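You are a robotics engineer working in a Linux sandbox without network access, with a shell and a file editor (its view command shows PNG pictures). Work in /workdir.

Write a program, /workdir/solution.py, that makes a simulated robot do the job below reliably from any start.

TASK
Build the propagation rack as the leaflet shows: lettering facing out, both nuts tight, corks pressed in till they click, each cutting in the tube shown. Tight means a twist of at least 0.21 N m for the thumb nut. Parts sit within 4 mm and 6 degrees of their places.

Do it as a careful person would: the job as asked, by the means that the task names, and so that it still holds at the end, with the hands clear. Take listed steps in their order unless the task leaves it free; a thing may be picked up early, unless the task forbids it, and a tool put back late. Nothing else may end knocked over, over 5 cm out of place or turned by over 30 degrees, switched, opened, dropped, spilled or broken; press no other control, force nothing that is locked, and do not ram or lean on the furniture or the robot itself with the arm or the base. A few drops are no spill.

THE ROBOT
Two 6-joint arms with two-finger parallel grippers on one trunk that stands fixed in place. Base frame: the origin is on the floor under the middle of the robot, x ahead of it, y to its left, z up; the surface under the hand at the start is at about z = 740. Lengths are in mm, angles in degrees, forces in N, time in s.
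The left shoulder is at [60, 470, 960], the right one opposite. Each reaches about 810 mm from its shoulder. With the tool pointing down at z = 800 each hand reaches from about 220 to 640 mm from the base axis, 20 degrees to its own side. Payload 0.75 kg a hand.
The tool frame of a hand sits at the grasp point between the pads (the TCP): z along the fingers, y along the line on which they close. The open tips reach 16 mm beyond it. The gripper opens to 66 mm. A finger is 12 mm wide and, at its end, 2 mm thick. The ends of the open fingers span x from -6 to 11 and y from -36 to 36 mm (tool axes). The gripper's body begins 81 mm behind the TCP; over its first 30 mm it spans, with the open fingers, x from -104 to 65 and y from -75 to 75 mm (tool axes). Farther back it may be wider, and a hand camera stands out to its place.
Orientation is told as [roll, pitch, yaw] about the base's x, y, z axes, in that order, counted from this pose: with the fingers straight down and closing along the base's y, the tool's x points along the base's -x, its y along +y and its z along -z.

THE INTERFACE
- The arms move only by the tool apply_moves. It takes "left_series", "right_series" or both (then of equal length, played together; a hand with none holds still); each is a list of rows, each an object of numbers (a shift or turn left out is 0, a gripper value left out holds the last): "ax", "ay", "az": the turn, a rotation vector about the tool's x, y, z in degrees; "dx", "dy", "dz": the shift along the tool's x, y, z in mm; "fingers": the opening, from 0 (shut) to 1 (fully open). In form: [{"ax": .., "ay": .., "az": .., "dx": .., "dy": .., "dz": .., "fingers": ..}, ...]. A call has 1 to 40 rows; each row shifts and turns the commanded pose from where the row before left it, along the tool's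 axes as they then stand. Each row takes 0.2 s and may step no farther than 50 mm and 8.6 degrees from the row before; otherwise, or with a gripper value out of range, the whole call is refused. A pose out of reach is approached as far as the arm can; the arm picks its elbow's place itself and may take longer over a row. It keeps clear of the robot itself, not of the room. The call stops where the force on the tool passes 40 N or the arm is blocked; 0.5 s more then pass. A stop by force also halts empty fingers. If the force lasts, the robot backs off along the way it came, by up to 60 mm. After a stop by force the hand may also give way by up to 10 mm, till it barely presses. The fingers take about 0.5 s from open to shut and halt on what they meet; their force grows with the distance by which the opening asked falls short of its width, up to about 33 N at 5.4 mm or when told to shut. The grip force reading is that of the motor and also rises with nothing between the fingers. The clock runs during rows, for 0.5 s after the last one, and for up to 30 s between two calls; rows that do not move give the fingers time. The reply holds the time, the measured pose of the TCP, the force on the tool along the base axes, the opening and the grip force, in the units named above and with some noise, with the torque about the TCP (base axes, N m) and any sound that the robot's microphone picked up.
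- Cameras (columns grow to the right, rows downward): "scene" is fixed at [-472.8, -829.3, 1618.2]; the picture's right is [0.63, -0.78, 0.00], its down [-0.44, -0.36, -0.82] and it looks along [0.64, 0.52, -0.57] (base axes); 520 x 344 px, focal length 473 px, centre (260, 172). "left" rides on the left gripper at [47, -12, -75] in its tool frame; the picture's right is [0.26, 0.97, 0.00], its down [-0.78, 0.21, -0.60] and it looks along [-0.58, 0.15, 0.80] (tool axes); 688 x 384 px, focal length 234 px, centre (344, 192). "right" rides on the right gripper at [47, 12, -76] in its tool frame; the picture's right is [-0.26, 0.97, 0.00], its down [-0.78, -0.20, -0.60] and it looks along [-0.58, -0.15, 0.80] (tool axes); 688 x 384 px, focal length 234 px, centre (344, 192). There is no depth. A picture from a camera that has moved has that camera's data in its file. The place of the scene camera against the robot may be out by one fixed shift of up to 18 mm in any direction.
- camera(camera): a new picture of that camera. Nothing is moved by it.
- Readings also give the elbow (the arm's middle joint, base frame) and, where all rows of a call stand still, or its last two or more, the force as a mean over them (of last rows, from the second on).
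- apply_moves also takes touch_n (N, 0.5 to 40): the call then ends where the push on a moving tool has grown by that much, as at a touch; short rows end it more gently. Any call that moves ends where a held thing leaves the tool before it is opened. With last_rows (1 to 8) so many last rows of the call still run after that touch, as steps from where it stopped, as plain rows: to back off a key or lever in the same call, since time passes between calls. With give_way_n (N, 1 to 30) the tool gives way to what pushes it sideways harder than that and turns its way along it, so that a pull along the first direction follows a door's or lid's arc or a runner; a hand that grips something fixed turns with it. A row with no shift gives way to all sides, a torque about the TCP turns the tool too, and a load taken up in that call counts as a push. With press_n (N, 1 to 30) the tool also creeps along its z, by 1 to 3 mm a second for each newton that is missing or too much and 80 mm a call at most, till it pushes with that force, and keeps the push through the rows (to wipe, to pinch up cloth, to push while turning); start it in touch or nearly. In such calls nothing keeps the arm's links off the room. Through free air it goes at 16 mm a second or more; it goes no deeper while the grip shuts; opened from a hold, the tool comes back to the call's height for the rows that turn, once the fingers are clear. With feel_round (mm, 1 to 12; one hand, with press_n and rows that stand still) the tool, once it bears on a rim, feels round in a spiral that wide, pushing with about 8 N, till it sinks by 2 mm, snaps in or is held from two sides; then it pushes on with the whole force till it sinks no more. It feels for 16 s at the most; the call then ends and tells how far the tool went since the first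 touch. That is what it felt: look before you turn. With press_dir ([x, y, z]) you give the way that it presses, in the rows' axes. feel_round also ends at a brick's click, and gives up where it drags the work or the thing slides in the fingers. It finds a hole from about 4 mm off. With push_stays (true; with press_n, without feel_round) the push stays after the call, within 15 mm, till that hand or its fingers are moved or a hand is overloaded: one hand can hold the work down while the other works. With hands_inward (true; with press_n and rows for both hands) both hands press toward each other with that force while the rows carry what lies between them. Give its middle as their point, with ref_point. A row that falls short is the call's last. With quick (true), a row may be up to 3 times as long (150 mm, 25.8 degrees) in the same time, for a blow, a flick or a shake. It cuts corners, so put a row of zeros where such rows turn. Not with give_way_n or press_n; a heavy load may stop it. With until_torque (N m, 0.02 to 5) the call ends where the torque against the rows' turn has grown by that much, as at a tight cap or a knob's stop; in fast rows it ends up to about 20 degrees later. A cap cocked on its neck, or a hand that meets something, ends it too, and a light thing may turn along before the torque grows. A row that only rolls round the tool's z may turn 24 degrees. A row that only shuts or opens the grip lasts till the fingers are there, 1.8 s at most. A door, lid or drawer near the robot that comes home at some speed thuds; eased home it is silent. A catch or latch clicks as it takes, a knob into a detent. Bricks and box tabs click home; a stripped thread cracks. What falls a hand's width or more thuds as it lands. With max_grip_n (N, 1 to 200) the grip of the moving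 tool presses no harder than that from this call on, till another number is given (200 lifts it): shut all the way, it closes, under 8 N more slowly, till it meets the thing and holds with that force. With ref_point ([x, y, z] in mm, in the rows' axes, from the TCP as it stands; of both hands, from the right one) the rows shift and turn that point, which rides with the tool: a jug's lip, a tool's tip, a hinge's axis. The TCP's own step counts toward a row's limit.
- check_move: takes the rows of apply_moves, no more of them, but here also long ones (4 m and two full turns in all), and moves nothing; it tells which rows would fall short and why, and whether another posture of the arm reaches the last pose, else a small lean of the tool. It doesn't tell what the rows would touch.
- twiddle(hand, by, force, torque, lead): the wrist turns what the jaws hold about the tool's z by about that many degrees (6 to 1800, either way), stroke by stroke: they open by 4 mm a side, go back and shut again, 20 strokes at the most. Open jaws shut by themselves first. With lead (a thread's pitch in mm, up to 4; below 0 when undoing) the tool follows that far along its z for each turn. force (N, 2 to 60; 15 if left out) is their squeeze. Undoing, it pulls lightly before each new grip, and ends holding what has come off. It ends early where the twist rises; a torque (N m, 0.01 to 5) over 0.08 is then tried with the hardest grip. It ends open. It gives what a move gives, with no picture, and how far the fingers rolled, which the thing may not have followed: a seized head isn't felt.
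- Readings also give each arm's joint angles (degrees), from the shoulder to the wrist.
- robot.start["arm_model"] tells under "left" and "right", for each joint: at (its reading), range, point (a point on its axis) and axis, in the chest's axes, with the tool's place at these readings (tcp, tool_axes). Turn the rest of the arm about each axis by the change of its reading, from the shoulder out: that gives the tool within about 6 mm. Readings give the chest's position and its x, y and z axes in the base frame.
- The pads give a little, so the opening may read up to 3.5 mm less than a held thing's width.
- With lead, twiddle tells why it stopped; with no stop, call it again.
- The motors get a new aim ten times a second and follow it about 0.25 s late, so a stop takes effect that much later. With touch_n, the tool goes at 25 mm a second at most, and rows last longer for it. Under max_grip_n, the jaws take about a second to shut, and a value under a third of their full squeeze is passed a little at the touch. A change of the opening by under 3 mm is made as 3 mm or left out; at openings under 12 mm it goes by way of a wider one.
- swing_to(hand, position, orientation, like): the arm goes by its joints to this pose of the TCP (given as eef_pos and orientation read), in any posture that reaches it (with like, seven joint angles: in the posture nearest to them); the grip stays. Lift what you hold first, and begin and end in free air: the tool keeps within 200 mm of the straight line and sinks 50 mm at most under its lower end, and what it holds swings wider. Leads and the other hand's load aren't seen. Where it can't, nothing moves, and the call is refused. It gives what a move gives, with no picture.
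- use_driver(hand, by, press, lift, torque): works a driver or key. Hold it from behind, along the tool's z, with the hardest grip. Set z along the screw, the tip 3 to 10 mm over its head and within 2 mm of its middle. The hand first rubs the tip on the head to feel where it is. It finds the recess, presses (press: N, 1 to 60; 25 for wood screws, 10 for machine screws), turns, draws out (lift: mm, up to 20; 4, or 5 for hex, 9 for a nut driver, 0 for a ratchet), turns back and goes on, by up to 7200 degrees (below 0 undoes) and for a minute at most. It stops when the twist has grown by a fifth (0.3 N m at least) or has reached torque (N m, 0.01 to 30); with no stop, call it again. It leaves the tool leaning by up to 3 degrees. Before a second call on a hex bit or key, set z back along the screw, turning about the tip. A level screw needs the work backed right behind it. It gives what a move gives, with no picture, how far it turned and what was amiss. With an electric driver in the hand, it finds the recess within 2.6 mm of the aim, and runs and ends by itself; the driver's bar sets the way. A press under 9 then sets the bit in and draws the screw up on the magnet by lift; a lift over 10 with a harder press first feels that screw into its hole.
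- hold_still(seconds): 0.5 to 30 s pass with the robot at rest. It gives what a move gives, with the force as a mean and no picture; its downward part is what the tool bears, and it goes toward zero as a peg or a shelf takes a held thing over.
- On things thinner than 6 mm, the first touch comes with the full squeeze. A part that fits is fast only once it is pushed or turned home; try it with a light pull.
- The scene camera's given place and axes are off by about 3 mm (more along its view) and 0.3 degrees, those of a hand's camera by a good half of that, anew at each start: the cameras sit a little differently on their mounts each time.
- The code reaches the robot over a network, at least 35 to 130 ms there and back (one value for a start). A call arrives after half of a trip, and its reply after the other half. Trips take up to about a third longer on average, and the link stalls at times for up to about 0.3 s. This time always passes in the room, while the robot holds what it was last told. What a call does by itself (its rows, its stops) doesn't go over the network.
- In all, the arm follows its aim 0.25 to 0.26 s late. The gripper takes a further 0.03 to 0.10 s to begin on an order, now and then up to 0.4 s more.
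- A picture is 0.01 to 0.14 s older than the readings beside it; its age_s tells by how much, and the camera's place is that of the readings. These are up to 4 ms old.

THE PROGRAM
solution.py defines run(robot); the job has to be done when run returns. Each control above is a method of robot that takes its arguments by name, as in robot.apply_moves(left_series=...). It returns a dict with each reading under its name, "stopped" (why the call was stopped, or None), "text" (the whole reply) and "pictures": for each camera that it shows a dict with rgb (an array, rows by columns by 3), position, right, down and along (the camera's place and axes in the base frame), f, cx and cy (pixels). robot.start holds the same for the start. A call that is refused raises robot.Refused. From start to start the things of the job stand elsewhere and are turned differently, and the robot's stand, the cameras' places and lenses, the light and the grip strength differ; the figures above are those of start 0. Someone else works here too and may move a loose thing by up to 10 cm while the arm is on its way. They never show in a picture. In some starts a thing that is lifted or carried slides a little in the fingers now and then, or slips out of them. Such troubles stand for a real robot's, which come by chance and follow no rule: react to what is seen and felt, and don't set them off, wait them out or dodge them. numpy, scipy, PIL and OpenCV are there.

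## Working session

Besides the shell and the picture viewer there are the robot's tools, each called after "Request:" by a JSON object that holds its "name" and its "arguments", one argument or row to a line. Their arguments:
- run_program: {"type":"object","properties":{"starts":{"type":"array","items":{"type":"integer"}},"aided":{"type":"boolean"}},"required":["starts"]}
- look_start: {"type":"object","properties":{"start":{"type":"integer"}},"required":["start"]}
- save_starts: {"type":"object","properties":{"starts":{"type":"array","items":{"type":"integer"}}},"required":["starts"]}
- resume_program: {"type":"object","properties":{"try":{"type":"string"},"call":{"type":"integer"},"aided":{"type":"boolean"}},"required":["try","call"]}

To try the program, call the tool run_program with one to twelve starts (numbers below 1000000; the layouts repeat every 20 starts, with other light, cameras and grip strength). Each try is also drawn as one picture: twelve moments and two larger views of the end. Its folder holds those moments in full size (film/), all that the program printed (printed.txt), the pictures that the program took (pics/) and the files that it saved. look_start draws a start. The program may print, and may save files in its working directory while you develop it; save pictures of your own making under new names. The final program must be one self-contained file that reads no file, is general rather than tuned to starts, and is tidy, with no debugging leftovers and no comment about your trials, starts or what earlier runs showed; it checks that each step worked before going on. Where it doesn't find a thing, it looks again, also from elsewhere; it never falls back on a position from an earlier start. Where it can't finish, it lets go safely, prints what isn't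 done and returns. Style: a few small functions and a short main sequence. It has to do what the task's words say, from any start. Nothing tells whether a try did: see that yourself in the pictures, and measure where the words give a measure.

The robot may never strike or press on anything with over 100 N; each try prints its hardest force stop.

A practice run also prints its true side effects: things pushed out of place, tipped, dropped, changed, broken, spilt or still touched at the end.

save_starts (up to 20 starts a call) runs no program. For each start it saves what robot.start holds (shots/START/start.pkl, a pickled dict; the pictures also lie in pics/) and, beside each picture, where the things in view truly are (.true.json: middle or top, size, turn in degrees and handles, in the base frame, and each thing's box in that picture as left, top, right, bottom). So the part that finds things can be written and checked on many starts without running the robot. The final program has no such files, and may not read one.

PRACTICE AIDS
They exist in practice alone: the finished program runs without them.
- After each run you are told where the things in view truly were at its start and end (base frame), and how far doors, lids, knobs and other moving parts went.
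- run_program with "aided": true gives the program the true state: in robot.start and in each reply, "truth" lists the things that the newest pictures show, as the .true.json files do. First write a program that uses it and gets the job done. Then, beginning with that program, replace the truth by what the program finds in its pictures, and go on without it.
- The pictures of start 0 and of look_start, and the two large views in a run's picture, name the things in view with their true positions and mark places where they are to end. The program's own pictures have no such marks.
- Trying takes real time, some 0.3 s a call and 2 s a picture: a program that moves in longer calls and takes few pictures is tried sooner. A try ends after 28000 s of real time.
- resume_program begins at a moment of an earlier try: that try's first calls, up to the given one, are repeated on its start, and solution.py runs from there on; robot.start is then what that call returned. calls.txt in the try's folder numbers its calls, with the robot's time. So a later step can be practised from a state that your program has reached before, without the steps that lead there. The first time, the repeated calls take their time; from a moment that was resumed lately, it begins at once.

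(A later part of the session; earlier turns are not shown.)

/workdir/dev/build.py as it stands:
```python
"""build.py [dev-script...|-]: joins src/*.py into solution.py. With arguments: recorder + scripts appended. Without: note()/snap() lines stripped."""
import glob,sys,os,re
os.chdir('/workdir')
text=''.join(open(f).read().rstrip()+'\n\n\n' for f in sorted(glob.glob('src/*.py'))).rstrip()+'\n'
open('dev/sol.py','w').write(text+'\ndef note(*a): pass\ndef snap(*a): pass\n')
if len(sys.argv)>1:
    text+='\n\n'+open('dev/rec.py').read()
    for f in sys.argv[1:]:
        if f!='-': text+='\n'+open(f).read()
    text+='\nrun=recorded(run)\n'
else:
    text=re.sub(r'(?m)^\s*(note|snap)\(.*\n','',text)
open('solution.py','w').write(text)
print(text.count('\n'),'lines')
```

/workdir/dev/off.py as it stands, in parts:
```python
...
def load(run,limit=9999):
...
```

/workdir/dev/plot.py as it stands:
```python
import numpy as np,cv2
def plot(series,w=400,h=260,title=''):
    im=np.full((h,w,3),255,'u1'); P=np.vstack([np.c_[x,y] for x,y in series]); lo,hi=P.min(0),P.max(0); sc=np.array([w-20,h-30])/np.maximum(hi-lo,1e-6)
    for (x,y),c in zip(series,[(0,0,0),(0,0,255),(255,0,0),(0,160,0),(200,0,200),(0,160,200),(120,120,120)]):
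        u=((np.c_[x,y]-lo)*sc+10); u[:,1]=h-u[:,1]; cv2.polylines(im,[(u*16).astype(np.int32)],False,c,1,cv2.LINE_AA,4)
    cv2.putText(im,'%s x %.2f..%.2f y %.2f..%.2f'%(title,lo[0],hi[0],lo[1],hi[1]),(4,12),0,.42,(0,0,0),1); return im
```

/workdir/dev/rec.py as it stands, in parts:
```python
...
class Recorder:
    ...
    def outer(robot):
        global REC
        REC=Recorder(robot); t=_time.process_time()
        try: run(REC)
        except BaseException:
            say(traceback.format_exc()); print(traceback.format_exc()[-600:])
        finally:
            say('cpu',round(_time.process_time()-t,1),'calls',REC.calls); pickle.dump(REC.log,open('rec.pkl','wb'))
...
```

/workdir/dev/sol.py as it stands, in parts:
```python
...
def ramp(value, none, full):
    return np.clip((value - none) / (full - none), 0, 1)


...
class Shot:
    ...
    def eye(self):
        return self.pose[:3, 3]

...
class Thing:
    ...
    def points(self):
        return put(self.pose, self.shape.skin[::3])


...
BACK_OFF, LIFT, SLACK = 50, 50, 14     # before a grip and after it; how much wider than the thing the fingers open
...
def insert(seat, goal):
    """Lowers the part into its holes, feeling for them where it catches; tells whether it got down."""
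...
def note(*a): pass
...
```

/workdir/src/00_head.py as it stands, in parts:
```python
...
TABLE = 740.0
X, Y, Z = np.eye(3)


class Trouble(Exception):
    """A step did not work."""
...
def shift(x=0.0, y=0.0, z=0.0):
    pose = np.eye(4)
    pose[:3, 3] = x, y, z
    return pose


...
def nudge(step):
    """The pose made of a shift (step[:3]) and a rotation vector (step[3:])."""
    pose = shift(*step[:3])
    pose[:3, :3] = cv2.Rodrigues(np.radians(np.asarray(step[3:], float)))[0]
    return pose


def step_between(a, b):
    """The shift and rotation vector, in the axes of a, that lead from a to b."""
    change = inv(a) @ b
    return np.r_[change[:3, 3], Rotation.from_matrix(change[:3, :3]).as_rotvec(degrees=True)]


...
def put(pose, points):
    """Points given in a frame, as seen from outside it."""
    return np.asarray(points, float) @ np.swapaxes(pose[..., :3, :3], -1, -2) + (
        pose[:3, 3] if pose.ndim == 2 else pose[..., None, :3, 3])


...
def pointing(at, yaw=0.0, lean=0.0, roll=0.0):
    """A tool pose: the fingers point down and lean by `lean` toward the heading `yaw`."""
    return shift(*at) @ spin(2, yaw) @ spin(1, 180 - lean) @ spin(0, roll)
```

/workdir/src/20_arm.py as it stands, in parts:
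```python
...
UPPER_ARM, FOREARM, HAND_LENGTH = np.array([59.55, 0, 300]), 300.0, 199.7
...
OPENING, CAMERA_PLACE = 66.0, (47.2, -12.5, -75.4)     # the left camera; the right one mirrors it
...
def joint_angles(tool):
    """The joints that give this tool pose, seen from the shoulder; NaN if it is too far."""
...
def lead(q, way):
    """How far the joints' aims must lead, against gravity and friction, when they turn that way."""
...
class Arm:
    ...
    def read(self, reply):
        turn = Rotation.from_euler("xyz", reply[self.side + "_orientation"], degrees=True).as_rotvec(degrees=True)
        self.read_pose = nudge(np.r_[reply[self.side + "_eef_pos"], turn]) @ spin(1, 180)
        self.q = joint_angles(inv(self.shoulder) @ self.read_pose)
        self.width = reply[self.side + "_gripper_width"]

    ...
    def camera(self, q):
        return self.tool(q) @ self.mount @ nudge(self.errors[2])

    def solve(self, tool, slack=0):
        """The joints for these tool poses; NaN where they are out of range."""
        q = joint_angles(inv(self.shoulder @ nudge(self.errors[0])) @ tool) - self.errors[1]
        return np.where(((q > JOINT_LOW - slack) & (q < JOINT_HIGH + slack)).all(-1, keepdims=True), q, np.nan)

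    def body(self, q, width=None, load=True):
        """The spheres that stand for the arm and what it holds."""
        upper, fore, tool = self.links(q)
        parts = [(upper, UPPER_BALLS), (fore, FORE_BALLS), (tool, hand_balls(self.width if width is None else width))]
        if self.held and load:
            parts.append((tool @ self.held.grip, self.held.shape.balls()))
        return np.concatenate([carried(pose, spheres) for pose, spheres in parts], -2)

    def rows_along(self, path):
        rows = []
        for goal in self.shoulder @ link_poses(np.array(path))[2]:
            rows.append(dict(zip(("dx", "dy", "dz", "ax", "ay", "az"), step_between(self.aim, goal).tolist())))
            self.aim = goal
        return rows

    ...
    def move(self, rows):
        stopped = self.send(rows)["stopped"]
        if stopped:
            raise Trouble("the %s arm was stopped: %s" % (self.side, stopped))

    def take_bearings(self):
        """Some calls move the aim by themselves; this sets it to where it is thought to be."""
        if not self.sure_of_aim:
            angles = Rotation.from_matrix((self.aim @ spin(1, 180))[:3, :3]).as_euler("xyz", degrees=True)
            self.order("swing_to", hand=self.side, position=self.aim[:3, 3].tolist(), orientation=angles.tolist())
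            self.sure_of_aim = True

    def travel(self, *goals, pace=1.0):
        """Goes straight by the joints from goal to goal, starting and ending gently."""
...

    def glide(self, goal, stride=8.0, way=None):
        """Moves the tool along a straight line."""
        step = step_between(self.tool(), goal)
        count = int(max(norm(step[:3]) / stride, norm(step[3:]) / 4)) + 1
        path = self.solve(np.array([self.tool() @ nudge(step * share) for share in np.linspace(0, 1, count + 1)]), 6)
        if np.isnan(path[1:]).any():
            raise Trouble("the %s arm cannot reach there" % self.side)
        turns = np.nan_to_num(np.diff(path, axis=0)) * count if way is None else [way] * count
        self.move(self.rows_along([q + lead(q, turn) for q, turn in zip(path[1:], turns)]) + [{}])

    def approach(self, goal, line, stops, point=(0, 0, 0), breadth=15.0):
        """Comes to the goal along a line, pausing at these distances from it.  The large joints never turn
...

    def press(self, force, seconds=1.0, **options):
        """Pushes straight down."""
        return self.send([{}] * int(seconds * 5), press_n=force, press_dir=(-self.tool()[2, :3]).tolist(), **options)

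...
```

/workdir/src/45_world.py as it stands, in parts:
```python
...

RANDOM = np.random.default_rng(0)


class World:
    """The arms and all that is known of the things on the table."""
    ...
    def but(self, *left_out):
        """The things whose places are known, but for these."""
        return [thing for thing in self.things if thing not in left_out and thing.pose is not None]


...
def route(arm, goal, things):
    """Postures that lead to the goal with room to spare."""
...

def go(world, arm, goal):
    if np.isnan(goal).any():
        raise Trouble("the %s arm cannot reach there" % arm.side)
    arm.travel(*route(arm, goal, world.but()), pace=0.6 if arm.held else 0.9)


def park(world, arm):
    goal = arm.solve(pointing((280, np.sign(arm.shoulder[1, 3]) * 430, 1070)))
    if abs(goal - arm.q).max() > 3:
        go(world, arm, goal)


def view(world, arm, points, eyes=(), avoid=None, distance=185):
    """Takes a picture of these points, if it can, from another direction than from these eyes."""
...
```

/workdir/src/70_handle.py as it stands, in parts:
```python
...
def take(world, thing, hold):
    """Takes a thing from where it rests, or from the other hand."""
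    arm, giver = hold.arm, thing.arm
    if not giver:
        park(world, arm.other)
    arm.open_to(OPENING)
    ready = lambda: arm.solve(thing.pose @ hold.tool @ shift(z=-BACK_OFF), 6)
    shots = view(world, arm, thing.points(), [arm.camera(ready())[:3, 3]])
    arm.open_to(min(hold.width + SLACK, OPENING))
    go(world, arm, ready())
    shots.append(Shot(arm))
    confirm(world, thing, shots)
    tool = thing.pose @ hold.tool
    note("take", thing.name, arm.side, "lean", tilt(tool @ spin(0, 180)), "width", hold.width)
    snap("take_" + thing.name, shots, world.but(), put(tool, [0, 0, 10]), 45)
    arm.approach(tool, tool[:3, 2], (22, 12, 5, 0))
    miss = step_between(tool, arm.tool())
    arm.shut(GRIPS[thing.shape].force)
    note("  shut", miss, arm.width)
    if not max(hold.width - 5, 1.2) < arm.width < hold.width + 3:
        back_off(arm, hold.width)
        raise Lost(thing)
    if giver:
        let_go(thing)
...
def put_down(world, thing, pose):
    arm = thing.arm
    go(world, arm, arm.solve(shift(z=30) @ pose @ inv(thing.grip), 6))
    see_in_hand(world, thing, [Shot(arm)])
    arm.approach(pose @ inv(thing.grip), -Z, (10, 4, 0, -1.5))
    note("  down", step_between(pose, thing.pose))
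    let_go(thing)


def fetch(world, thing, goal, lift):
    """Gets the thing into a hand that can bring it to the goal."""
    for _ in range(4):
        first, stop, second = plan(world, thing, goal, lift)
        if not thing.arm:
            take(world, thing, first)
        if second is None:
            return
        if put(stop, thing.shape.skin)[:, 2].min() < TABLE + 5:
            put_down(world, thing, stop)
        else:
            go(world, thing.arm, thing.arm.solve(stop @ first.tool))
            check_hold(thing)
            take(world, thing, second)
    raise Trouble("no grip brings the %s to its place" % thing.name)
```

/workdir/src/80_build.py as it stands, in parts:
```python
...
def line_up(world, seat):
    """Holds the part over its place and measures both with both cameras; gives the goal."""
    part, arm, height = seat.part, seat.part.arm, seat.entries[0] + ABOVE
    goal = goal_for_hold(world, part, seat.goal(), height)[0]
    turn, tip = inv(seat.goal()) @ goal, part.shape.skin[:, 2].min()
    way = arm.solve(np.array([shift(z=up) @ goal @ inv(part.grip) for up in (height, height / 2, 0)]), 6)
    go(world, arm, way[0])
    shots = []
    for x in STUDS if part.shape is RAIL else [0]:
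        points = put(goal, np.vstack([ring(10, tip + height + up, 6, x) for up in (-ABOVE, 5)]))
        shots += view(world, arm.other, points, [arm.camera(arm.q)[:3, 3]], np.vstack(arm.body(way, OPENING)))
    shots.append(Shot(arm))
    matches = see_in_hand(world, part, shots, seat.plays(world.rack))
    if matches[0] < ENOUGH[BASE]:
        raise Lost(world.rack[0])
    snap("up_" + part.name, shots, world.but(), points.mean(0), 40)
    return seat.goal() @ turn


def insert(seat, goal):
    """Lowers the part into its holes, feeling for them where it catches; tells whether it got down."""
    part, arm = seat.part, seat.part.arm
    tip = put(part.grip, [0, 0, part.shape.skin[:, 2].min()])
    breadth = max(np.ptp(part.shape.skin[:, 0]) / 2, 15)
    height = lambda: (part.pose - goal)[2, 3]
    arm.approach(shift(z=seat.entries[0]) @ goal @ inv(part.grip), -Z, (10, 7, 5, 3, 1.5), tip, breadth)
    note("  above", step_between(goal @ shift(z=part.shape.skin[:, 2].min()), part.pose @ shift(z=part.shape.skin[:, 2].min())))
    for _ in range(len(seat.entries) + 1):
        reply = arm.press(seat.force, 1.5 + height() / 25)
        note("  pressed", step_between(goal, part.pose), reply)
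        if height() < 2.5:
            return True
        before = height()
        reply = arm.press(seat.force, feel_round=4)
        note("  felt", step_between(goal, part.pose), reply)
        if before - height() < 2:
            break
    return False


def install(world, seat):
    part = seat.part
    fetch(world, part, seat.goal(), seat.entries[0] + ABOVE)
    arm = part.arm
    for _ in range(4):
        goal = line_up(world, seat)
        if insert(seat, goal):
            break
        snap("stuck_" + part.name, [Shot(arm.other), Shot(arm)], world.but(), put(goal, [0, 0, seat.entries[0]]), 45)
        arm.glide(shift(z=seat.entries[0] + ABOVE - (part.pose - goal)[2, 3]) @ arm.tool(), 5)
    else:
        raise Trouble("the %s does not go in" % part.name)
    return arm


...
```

Request:
{"name": "run_program", "arguments": {
  "starts": [7],
  "aided": true
}}

```text
start 7: the program ran to its end; ended at 301 s after 389 calls; force stops 0; side effects: none; picture: runs/019_start7/film.png
truly, at the start (base frame, mm): rack base middle [397.0, -58.0, 753.0], turned -93.0 degrees; rack rail middle [271.0, -88.0, 746.0], turned -85.0 degrees; name plate middle [285.0, 255.0, 770.0], turned -90.0 degrees; rack upright middle [445.0, 305.0, 798.0], turned -90.0 degrees; rack upright middle [445.0, 205.0, 798.0], turned -90.0 degrees; rooting tube middle [279.0, -320.0, 804.0], turned -88.0 degrees; green cutting middle [403.0, -427.0, 845.0], turned -88.0 degrees; rooting tube middle [281.0, -376.0, 804.0], turned -88.0 degrees; pink cutting middle [399.0, -315.0, 845.0], turned -88.0 degrees; rooting tube middle [283.0, -432.0, 804.0], turned -88.0 degrees; white cutting middle [405.0, -483.0, 845.0], turned -88.0 degrees; rooting tube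 middle [286.0, -488.0, 804.0], turned -88.0 degrees; purple cutting middle [401.0, -371.0, 845.0], turned -88.0 degrees; thumb nut middle [380.0, 262.0, 757.0], turned 93.0 degrees; thumb nut middle [393.0, 182.0, 757.0], turned -102.0 degrees; bored cork middle [335.0, 336.0, 760.0], turned -90.0 degrees
truly, at the end (base frame, mm): rack base middle [397.0, -58.0, 753.0], turned -93.0 degrees; rack rail middle [271.0, -88.0, 746.0], turned -85.0 degrees; name plate middle [285.0, 255.0, 770.0], turned -90.0 degrees; rack upright middle [445.0, 305.0, 798.0], turned -90.0 degrees; rack upright middle [445.0, 205.0, 798.0], turned -90.0 degrees; rooting tube middle [279.0, -320.0, 804.0], turned -88.0 degrees; green cutting middle [403.0, -427.0, 845.0], turned -88.0 degrees; rooting tube middle [281.0, -376.0, 804.0], turned -88.0 degrees; pink cutting middle [399.0, -315.0, 845.0], turned -88.0 degrees; rooting tube middle [283.0, -432.0, 804.0], turned -88.0 degrees; white cutting middle [405.0, -483.0, 845.0], turned -88.0 degrees; rooting tube middle [286.0, -488.0, 804.0], turned -88.0 degrees; purple cutting middle [401.0, -371.0, 845.0], turned -88.0 degrees; thumb nut middle [380.0, 262.0, 757.0], turned 93.0 degrees; thumb nut middle [393.0, 182.0, 757.0], turned -102.0 degrees; bored cork middle [335.0, 336.0, 760.0], turned -90.0 degrees
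```

```bash
cd /workdir && cat > /tmp/a.py <<'E'
import sys,pickle; sys.path.insert(0,'/workdir/dev')
from plot import *
out=pickle.load(open('runs/019_start7/ramp.pkl','rb')); ims=[]
for j,r in enumerate(out):
    x=np.arange(len(r)); ims.append(plot([(x,r[:,j]-r[0,j]),(x,r[:,6+j]-r[0,j])]+[(x,r[:,6+k]-r[0,6+k]) for k in range(6) if k!=j],420,300,'q%d'%(j+1)))
cv2.imwrite('/tmp/v.png',np.vstack([np.hstack(ims[:3]),np.hstack(ims[3:])]))
E
python3 /tmp/a.py
```

```text
(no output)
```

View /tmp/v.png

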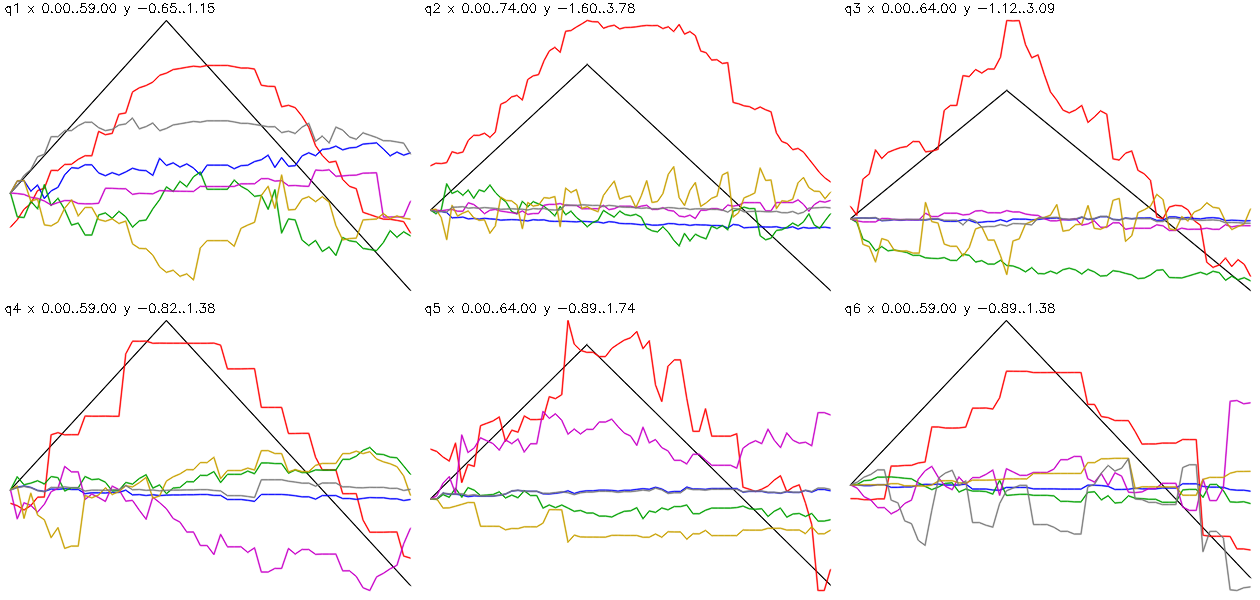

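```bash
cd /workdir && python3 - <<'E'
p='src/20_arm.py'; s=open(p).read()
a=s.index('    def glide('); b=s.index('    def press(')
s=s[:a]+'''    def glide(self, goal, stride=6.0):
        """Moves the tool along a straight line."""
        step = step_between(self.tool(), goal)
        count = int(max(norm(step[:3]) / stride, norm(step[3:]) / 4)) + 1
        path = self.reach(np.array([self.tool() @ nudge(step * share) for share in np.linspace(0, 1, count + 1)[1:]]))
        self.move(self.rows_along([q + lead(q, (q - before) * count) for before, q in zip([self.q, *path], path)]) + [{}])

'''+s[b:]
s=s.replace('''    def body(self, q''','''    def reach(self, tool):
        q = self.solve(tool, 8)
        if np.isnan(q).any():
            raise Trouble("the %s arm cannot reach there" % self.side)
        return q

    def body(self, q''')
s=s.rstrip()+'''


class Approach:
    """Brings a tool to its goal along a line, step by step.  The large joints never turn back, since
    their friction would throw the tool aside: the wrist brings a point of the tool back to the line."""

    def __init__(self, arm, goal, line, point=(0, 0, 0), breadth=15.0):
        self.arm, self.goal, self.line, self.point, self.breadth = arm, goal, line, point, breadth
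        self.wrist, self.fix = put(goal, [0, 0, -HAND_LENGTH]), np.zeros(6)

    def left(self):
        return (put(self.goal, self.point) - put(self.arm.tool(), self.point)) @ self.line

    def step(self, left, gain=0.5, in_touch=False, wander=0.0):
        """Goes to this distance from the goal and learns from where the tool ends."""
        arm, line, back = self.arm, self.line, shift(*-left * self.line)
        tool = back @ shift(*self.wrist) @ nudge(self.fix) @ shift(*-self.wrist) @ self.goal
        q, start = arm.reach(tool), joint_angles(inv(arm.shoulder) @ arm.aim)
        aim = q + lead(q, q - arm.reach(shift(*-12 * line) @ tool))
        arm.move(arm.rows_along(np.linspace(start, aim, int(abs(aim - start).max() * 1.3) + 4)[1:]) + [{}])
        miss = put(arm.tool(), self.point) - put(back @ self.goal, self.point)
        twist = np.radians(self.goal[:3, :3] @ step_between(self.goal, arm.tool())[3:]) @ line
        across, lever = np.eye(3) - np.outer(line, line), put(self.goal, self.point) - self.wrist
        effect = np.vstack([across @ np.cross(np.eye(3), lever).T, self.breadth * line, 30 * across])
        wanted = np.r_[RANDOM.normal(0, wander, 4) - np.r_[across @ miss, self.breadth * twist], 0, 0, 0]
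        turn = np.linalg.lstsq(effect, wanted, rcond=None)[0]
        sunk = (np.cross(turn, lever) + miss * (not in_touch)) @ line
        self.fix += gain * np.r_[-sunk * line - across @ miss * (left > 8 and not in_touch) * 0, np.degrees(turn)]
        note("    stop", left, miss, np.degrees(twist))

    def through(self, *stops):
        for left in stops:
            self.step(left)
'''
s=s.replace("-sunk * line - across @ miss * (left > 8 and not in_touch) * 0,","-sunk * line,")
open(p,'w').write(s)
p='src/45_world.py'; s=open(p).read()
s=s.replace("RANDOM = np.random.default_rng(0)\n\n\n","").replace('''def go(world, arm, goal):
    if np.isnan(goal).any():
        raise Trouble("the %s arm cannot reach there" % arm.side)
    arm.travel(*route(arm, goal, world.but()), pace=0.6 if arm.held else 0.9)''','''def go(world, arm, tool):
    goal = arm.reach(tool)
    if abs(goal - arm.q).max() > 1.5:
        arm.travel(*route(arm, goal, world.but()), pace=0.6 if arm.held else 0.9)
    arm.take_bearings()''').replace('''    goal = arm.solve(pointing((280, np.sign(arm.shoulder[1, 3]) * 430, 1070)))
    if abs(goal - arm.q).max() > 3:
        go(world, arm, goal)''','''    go(world, arm, pointing((280, np.sign(arm.shoulder[1, 3]) * 430, 1070)))''')
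open(p,'w').write(s)
p='src/00_head.py'; s=open(p).read()
s=s.replace("X, Y, Z = np.eye(3)\n","X, Y, Z = np.eye(3)\nRANDOM = np.random.default_rng(0)\n")
open(p,'w').write(s)
p='src/70_handle.py'; s=open(p).read()
s=s.replace('''    ready = lambda: arm.solve(thing.pose @ hold.tool @ shift(z=-BACK_OFF), 6)
    shots = view(world, arm, thing.points(), [arm.camera(ready())[:3, 3]])''','''    ready = thing.pose @ hold.tool @ shift(z=-BACK_OFF)
    shots = view(world, arm, thing.points(), [(ready @ arm.mount)[:3, 3]])''').replace("go(world, arm, ready())","go(world, arm, ready)")
s=s.replace("arm.approach(tool, tool[:3, 2], (22, 12, 5, 0))","Approach(arm, tool, tool[:3, 2]).through(32, 20, 10, 4, 0)")
s=s.replace("go(world, arm, arm.solve(shift(z=30) @ pose @ inv(thing.grip), 6))","go(world, arm, shift(z=30) @ pose @ inv(thing.grip))")
s=s.replace("arm.approach(pose @ inv(thing.grip), -Z, (10, 4, 0, -1.5))","Approach(arm, pose @ inv(thing.grip), -Z).through(16, 8, 3, -2)")
s=s.replace("go(world, thing.arm, thing.arm.solve(stop @ first.tool))","go(world, thing.arm, stop @ first.tool)")
open(p,'w').write(s)
p='src/80_build.py'; s=open(p).read()
s=s.replace('''    way = arm.solve(np.array([shift(z=up) @ goal @ inv(part.grip) for up in (height, height / 2, 0)]), 6)
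    go(world, arm, way[0])''','''    way = np.array([shift(z=up) @ goal @ inv(part.grip) for up in (height, height / 2, 0)])
    go(world, arm, way[0])''').replace("np.vstack(arm.body(way, OPENING))","np.vstack(arm.body(arm.reach(way), OPENING))")
a=s.index('def insert('); b=s.index('def install')
s=s[:a]+'''def insert(seat, goal):
    """Lowers the part into its holes with a light touch, groping about where it catches; tells whether it got down."""
    part, entry = seat.part, seat.entries[0]
    tip, breadth = put(part.grip, [0, 0, part.shape.skin[:, 2].min()]), max(np.ptp(part.shape.skin[:, 0]) / 2, 15)
    way = Approach(part.arm, goal @ inv(part.grip), -Z, tip, breadth)
    way.through(entry + 13, entry + 8, entry + 5, entry + 2.5)
    lowest, stalls = way.left(), 0
    while lowest > 2 and stalls < 14:
        way.step(lowest - 4 - stalls / 2, 0.5 if stalls else 0.25, True, 0.2 * stalls)
        lowest, stalls = (way.left(), 0) if way.left() < lowest - 1.2 else (lowest, stalls + 1)
    note("  worked", way.left(), stalls)
    if lowest < entry - 4:
        reply = part.arm.press(seat.force, 1.5)
        note("  pressed", step_between(goal, part.pose), reply)
    return way.left() < 2.5


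'''+s[b:]
open(p,'w').write(s)
E
python3 dev/build.py dev/x_exp.py dev/x_1.py; python3 -c "import solution"
```

```text
1582 lines
```

Request:
{"name": "run_program", "arguments": {
  "starts": [7,20],
  "aided": true
}}

```text
start 7: the program ran to its end; ended at 452 s after 266 calls; force stops 0; side effects: none; picture: runs/020_start7/film.png
truly, at the start (base frame, mm): rack base middle [397.0, -58.0, 753.0], turned -93.0 degrees; rack rail middle [271.0, -88.0, 746.0], turned -85.0 degrees; name plate middle [285.0, 255.0, 770.0], turned -90.0 degrees; rack upright middle [445.0, 305.0, 798.0], turned -90.0 degrees; rack upright middle [445.0, 205.0, 798.0], turned -90.0 degrees; rooting tube middle [279.0, -320.0, 804.0], turned -88.0 degrees; green cutting middle [403.0, -427.0, 845.0], turned -88.0 degrees; rooting tube middle [281.0, -376.0, 804.0], turned -88.0 degrees; pink cutting middle [399.0, -315.0, 845.0], turned -88.0 degrees; rooting tube middle [283.0, -432.0, 804.0], turned -88.0 degrees; white cutting middle [405.0, -483.0, 845.0], turned -88.0 degrees; rooting tube middle [286.0, -488.0, 804.0], turned -88.0 degrees; purple cutting middle [401.0, -371.0, 845.0], turned -88.0 degrees; thumb nut middle [380.0, 262.0, 757.0], turned 93.0 degrees; thumb nut middle [393.0, 182.0, 757.0], turned -102.0 degrees; bored cork middle [335.0, 336.0, 760.0], turned -90.0 degrees
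truly, at the end (base frame, mm): rack base middle [397.0, -58.0, 753.0], turned -93.0 degrees; rack rail middle [408.0, -58.0, 833.0], turned -93.0 degrees; name plate middle [361.0, -57.0, 772.0], turned -93.0 degrees; rack upright middle [416.0, 86.0, 800.0], turned -93.0 degrees; rack upright middle [402.0, -204.0, 800.0], turned -92.0 degrees; rooting tube middle [279.0, -320.0, 804.0], turned -88.0 degrees; green cutting middle [403.0, -427.0, 845.0], turned -88.0 degrees; rooting tube middle [281.0, -376.0, 804.0], turned -88.0 degrees; pink cutting middle [399.0, -315.0, 845.0], turned -88.0 degrees; rooting tube middle [283.0, -432.0, 804.0], turned -88.0 degrees; white cutting middle [405.0, -483.0, 845.0], turned -88.0 degrees; rooting tube middle [286.0, -488.0, 804.0], turned -88.0 degrees; purple cutting middle [401.0, -371.0, 845.0], turned -88.0 degrees; thumb nut middle [380.0, 262.0, 757.0], turned 93.0 degrees; thumb nut middle [393.0, 182.0, 757.0], turned -102.0 degrees; bored cork middle [335.0, 336.0, 760.0], turned -90.0 degrees

start 20: the program ran to its end; ended at 448 s after 269 calls; force stops 0; side effects: none; picture: runs/020_start20/film.png
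truly, at the start (base frame, mm): rack base middle [401.0, -90.0, 753.0], turned -86.0 degrees; rack rail middle [258.0, -56.0, 746.0], turned -96.0 degrees; name plate middle [285.0, 255.0, 770.0], turned -90.0 degrees; rack upright middle [445.0, 305.0, 798.0], turned -90.0 degrees; rack upright middle [445.0, 205.0, 798.0], turned -90.0 degrees; rooting tube middle [305.0, -326.0, 804.0], turned -90.0 degrees; green cutting middle [426.0, -437.0, 845.0], turned -90.0 degrees; rooting tube middle [306.0, -382.0, 804.0], turned -90.0 degrees; pink cutting middle [425.0, -325.0, 845.0], turned -90.0 degrees; rooting tube middle [306.0, -438.0, 804.0], turned -90.0 degrees; white cutting middle [426.0, -493.0, 845.0], turned -90.0 degrees; rooting tube middle [306.0, -494.0, 804.0], turned -90.0 degrees; purple cutting middle [425.0, -381.0, 845.0], turned -90.0 degrees; thumb nut middle [388.0, 263.0, 757.0], turned -89.0 degrees; thumb nut middle [268.0, 181.0, 757.0], turned -69.0 degrees; bored cork middle [335.0, 336.0, 760.0], turned -90.0 degrees
truly, at the end (base frame, mm): rack base middle [401.0, -90.0, 753.0], turned -86.0 degrees; rack rail middle [413.0, -89.0, 833.0], turned -86.0 degrees; name plate middle [366.0, -93.0, 772.0], turned -86.0 degrees; rack upright middle [404.0, 56.0, 800.0], turned -86.0 degrees; rack upright middle [422.0, -234.0, 800.0], turned 93.0 degrees; rooting tube middle [305.0, -326.0, 804.0], turned -90.0 degrees; green cutting middle [426.0, -437.0, 845.0], turned -90.0 degrees; rooting tube middle [306.0, -382.0, 804.0], turned -90.0 degrees; pink cutting middle [425.0, -325.0, 845.0], turned -90.0 degrees; rooting tube middle [306.0, -438.0, 804.0], turned -90.0 degrees; white cutting middle [426.0, -493.0, 845.0],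 turned -90.0 degrees; rooting tube middle [306.0, -494.0, 804.0], turned -90.0 degrees; purple cutting middle [425.0, -381.0, 845.0], turned -90.0 degrees; thumb nut middle [388.0, 263.0, 757.0], turned -89.0 degrees; thumb nut middle [268.0, 181.0, 757.0], turned -69.0 degrees; bored cork middle [335.0, 336.0, 760.0], turned -90.0 degrees
```

```bash
cd /workdir; ls; wc -l src/*.py dev/*.py
```

```text
dev
pics
runs
shots
solution.py
src
start0
up.py
v
    95 src/00_head.py
    91 src/10_solids.py
   111 src/15_shapes.py
   191 src/20_arm.py
   138 src/30_calib.py
   157 src/40_fit.py
   110 src/45_world.py
   148 src/50_find.py
    50 src/55_survey.py
   165 src/60_plan.py
   113 src/70_handle.py
    90 src/80_build.py
    82 dev/ba.py
     3 dev/blob.py
    32 dev/boxfit.py
    14 dev/build.py
    43 dev/errfit.py
    27 dev/errfit2.py
    34 dev/fing.py
    32 dev/fing2.py
    38 dev/geo0.py
    50 dev/kin0.py
    40 dev/lib0.py
    90 dev/off.py
     6 dev/plot.py
    63 dev/rec.py
    15 dev/sheet.py
  1466 dev/sol.py
     6 dev/t_cal.py
    12 dev/t_cal2.py
    28 dev/t_col.py
    11 dev/t_col2.py
    44 dev/t_dims.py
    19 dev/t_find.py
    31 dev/t_flex.py
    12 dev/t_joint.py
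    22 dev/t_lag.py
    17 dev/t_lag2.py
    15 dev/t_lag3.py
    22 dev/t_lag4.py
    28 dev/t_lag5.py
    22 dev/t_leaf.py
    24 dev/t_plan.py
    11 dev/t_plat.py
     9 dev/t_reach.py
     8 dev/t_side.py
    10 dev/t_tone.py
     4 dev/vs.py
    15 dev/x_1.py
    10 dev/x_2.py
    35 dev/x_exp.py
    13 dev/x_fine.py
    28 dev/x_survey.py
  3950 total
```

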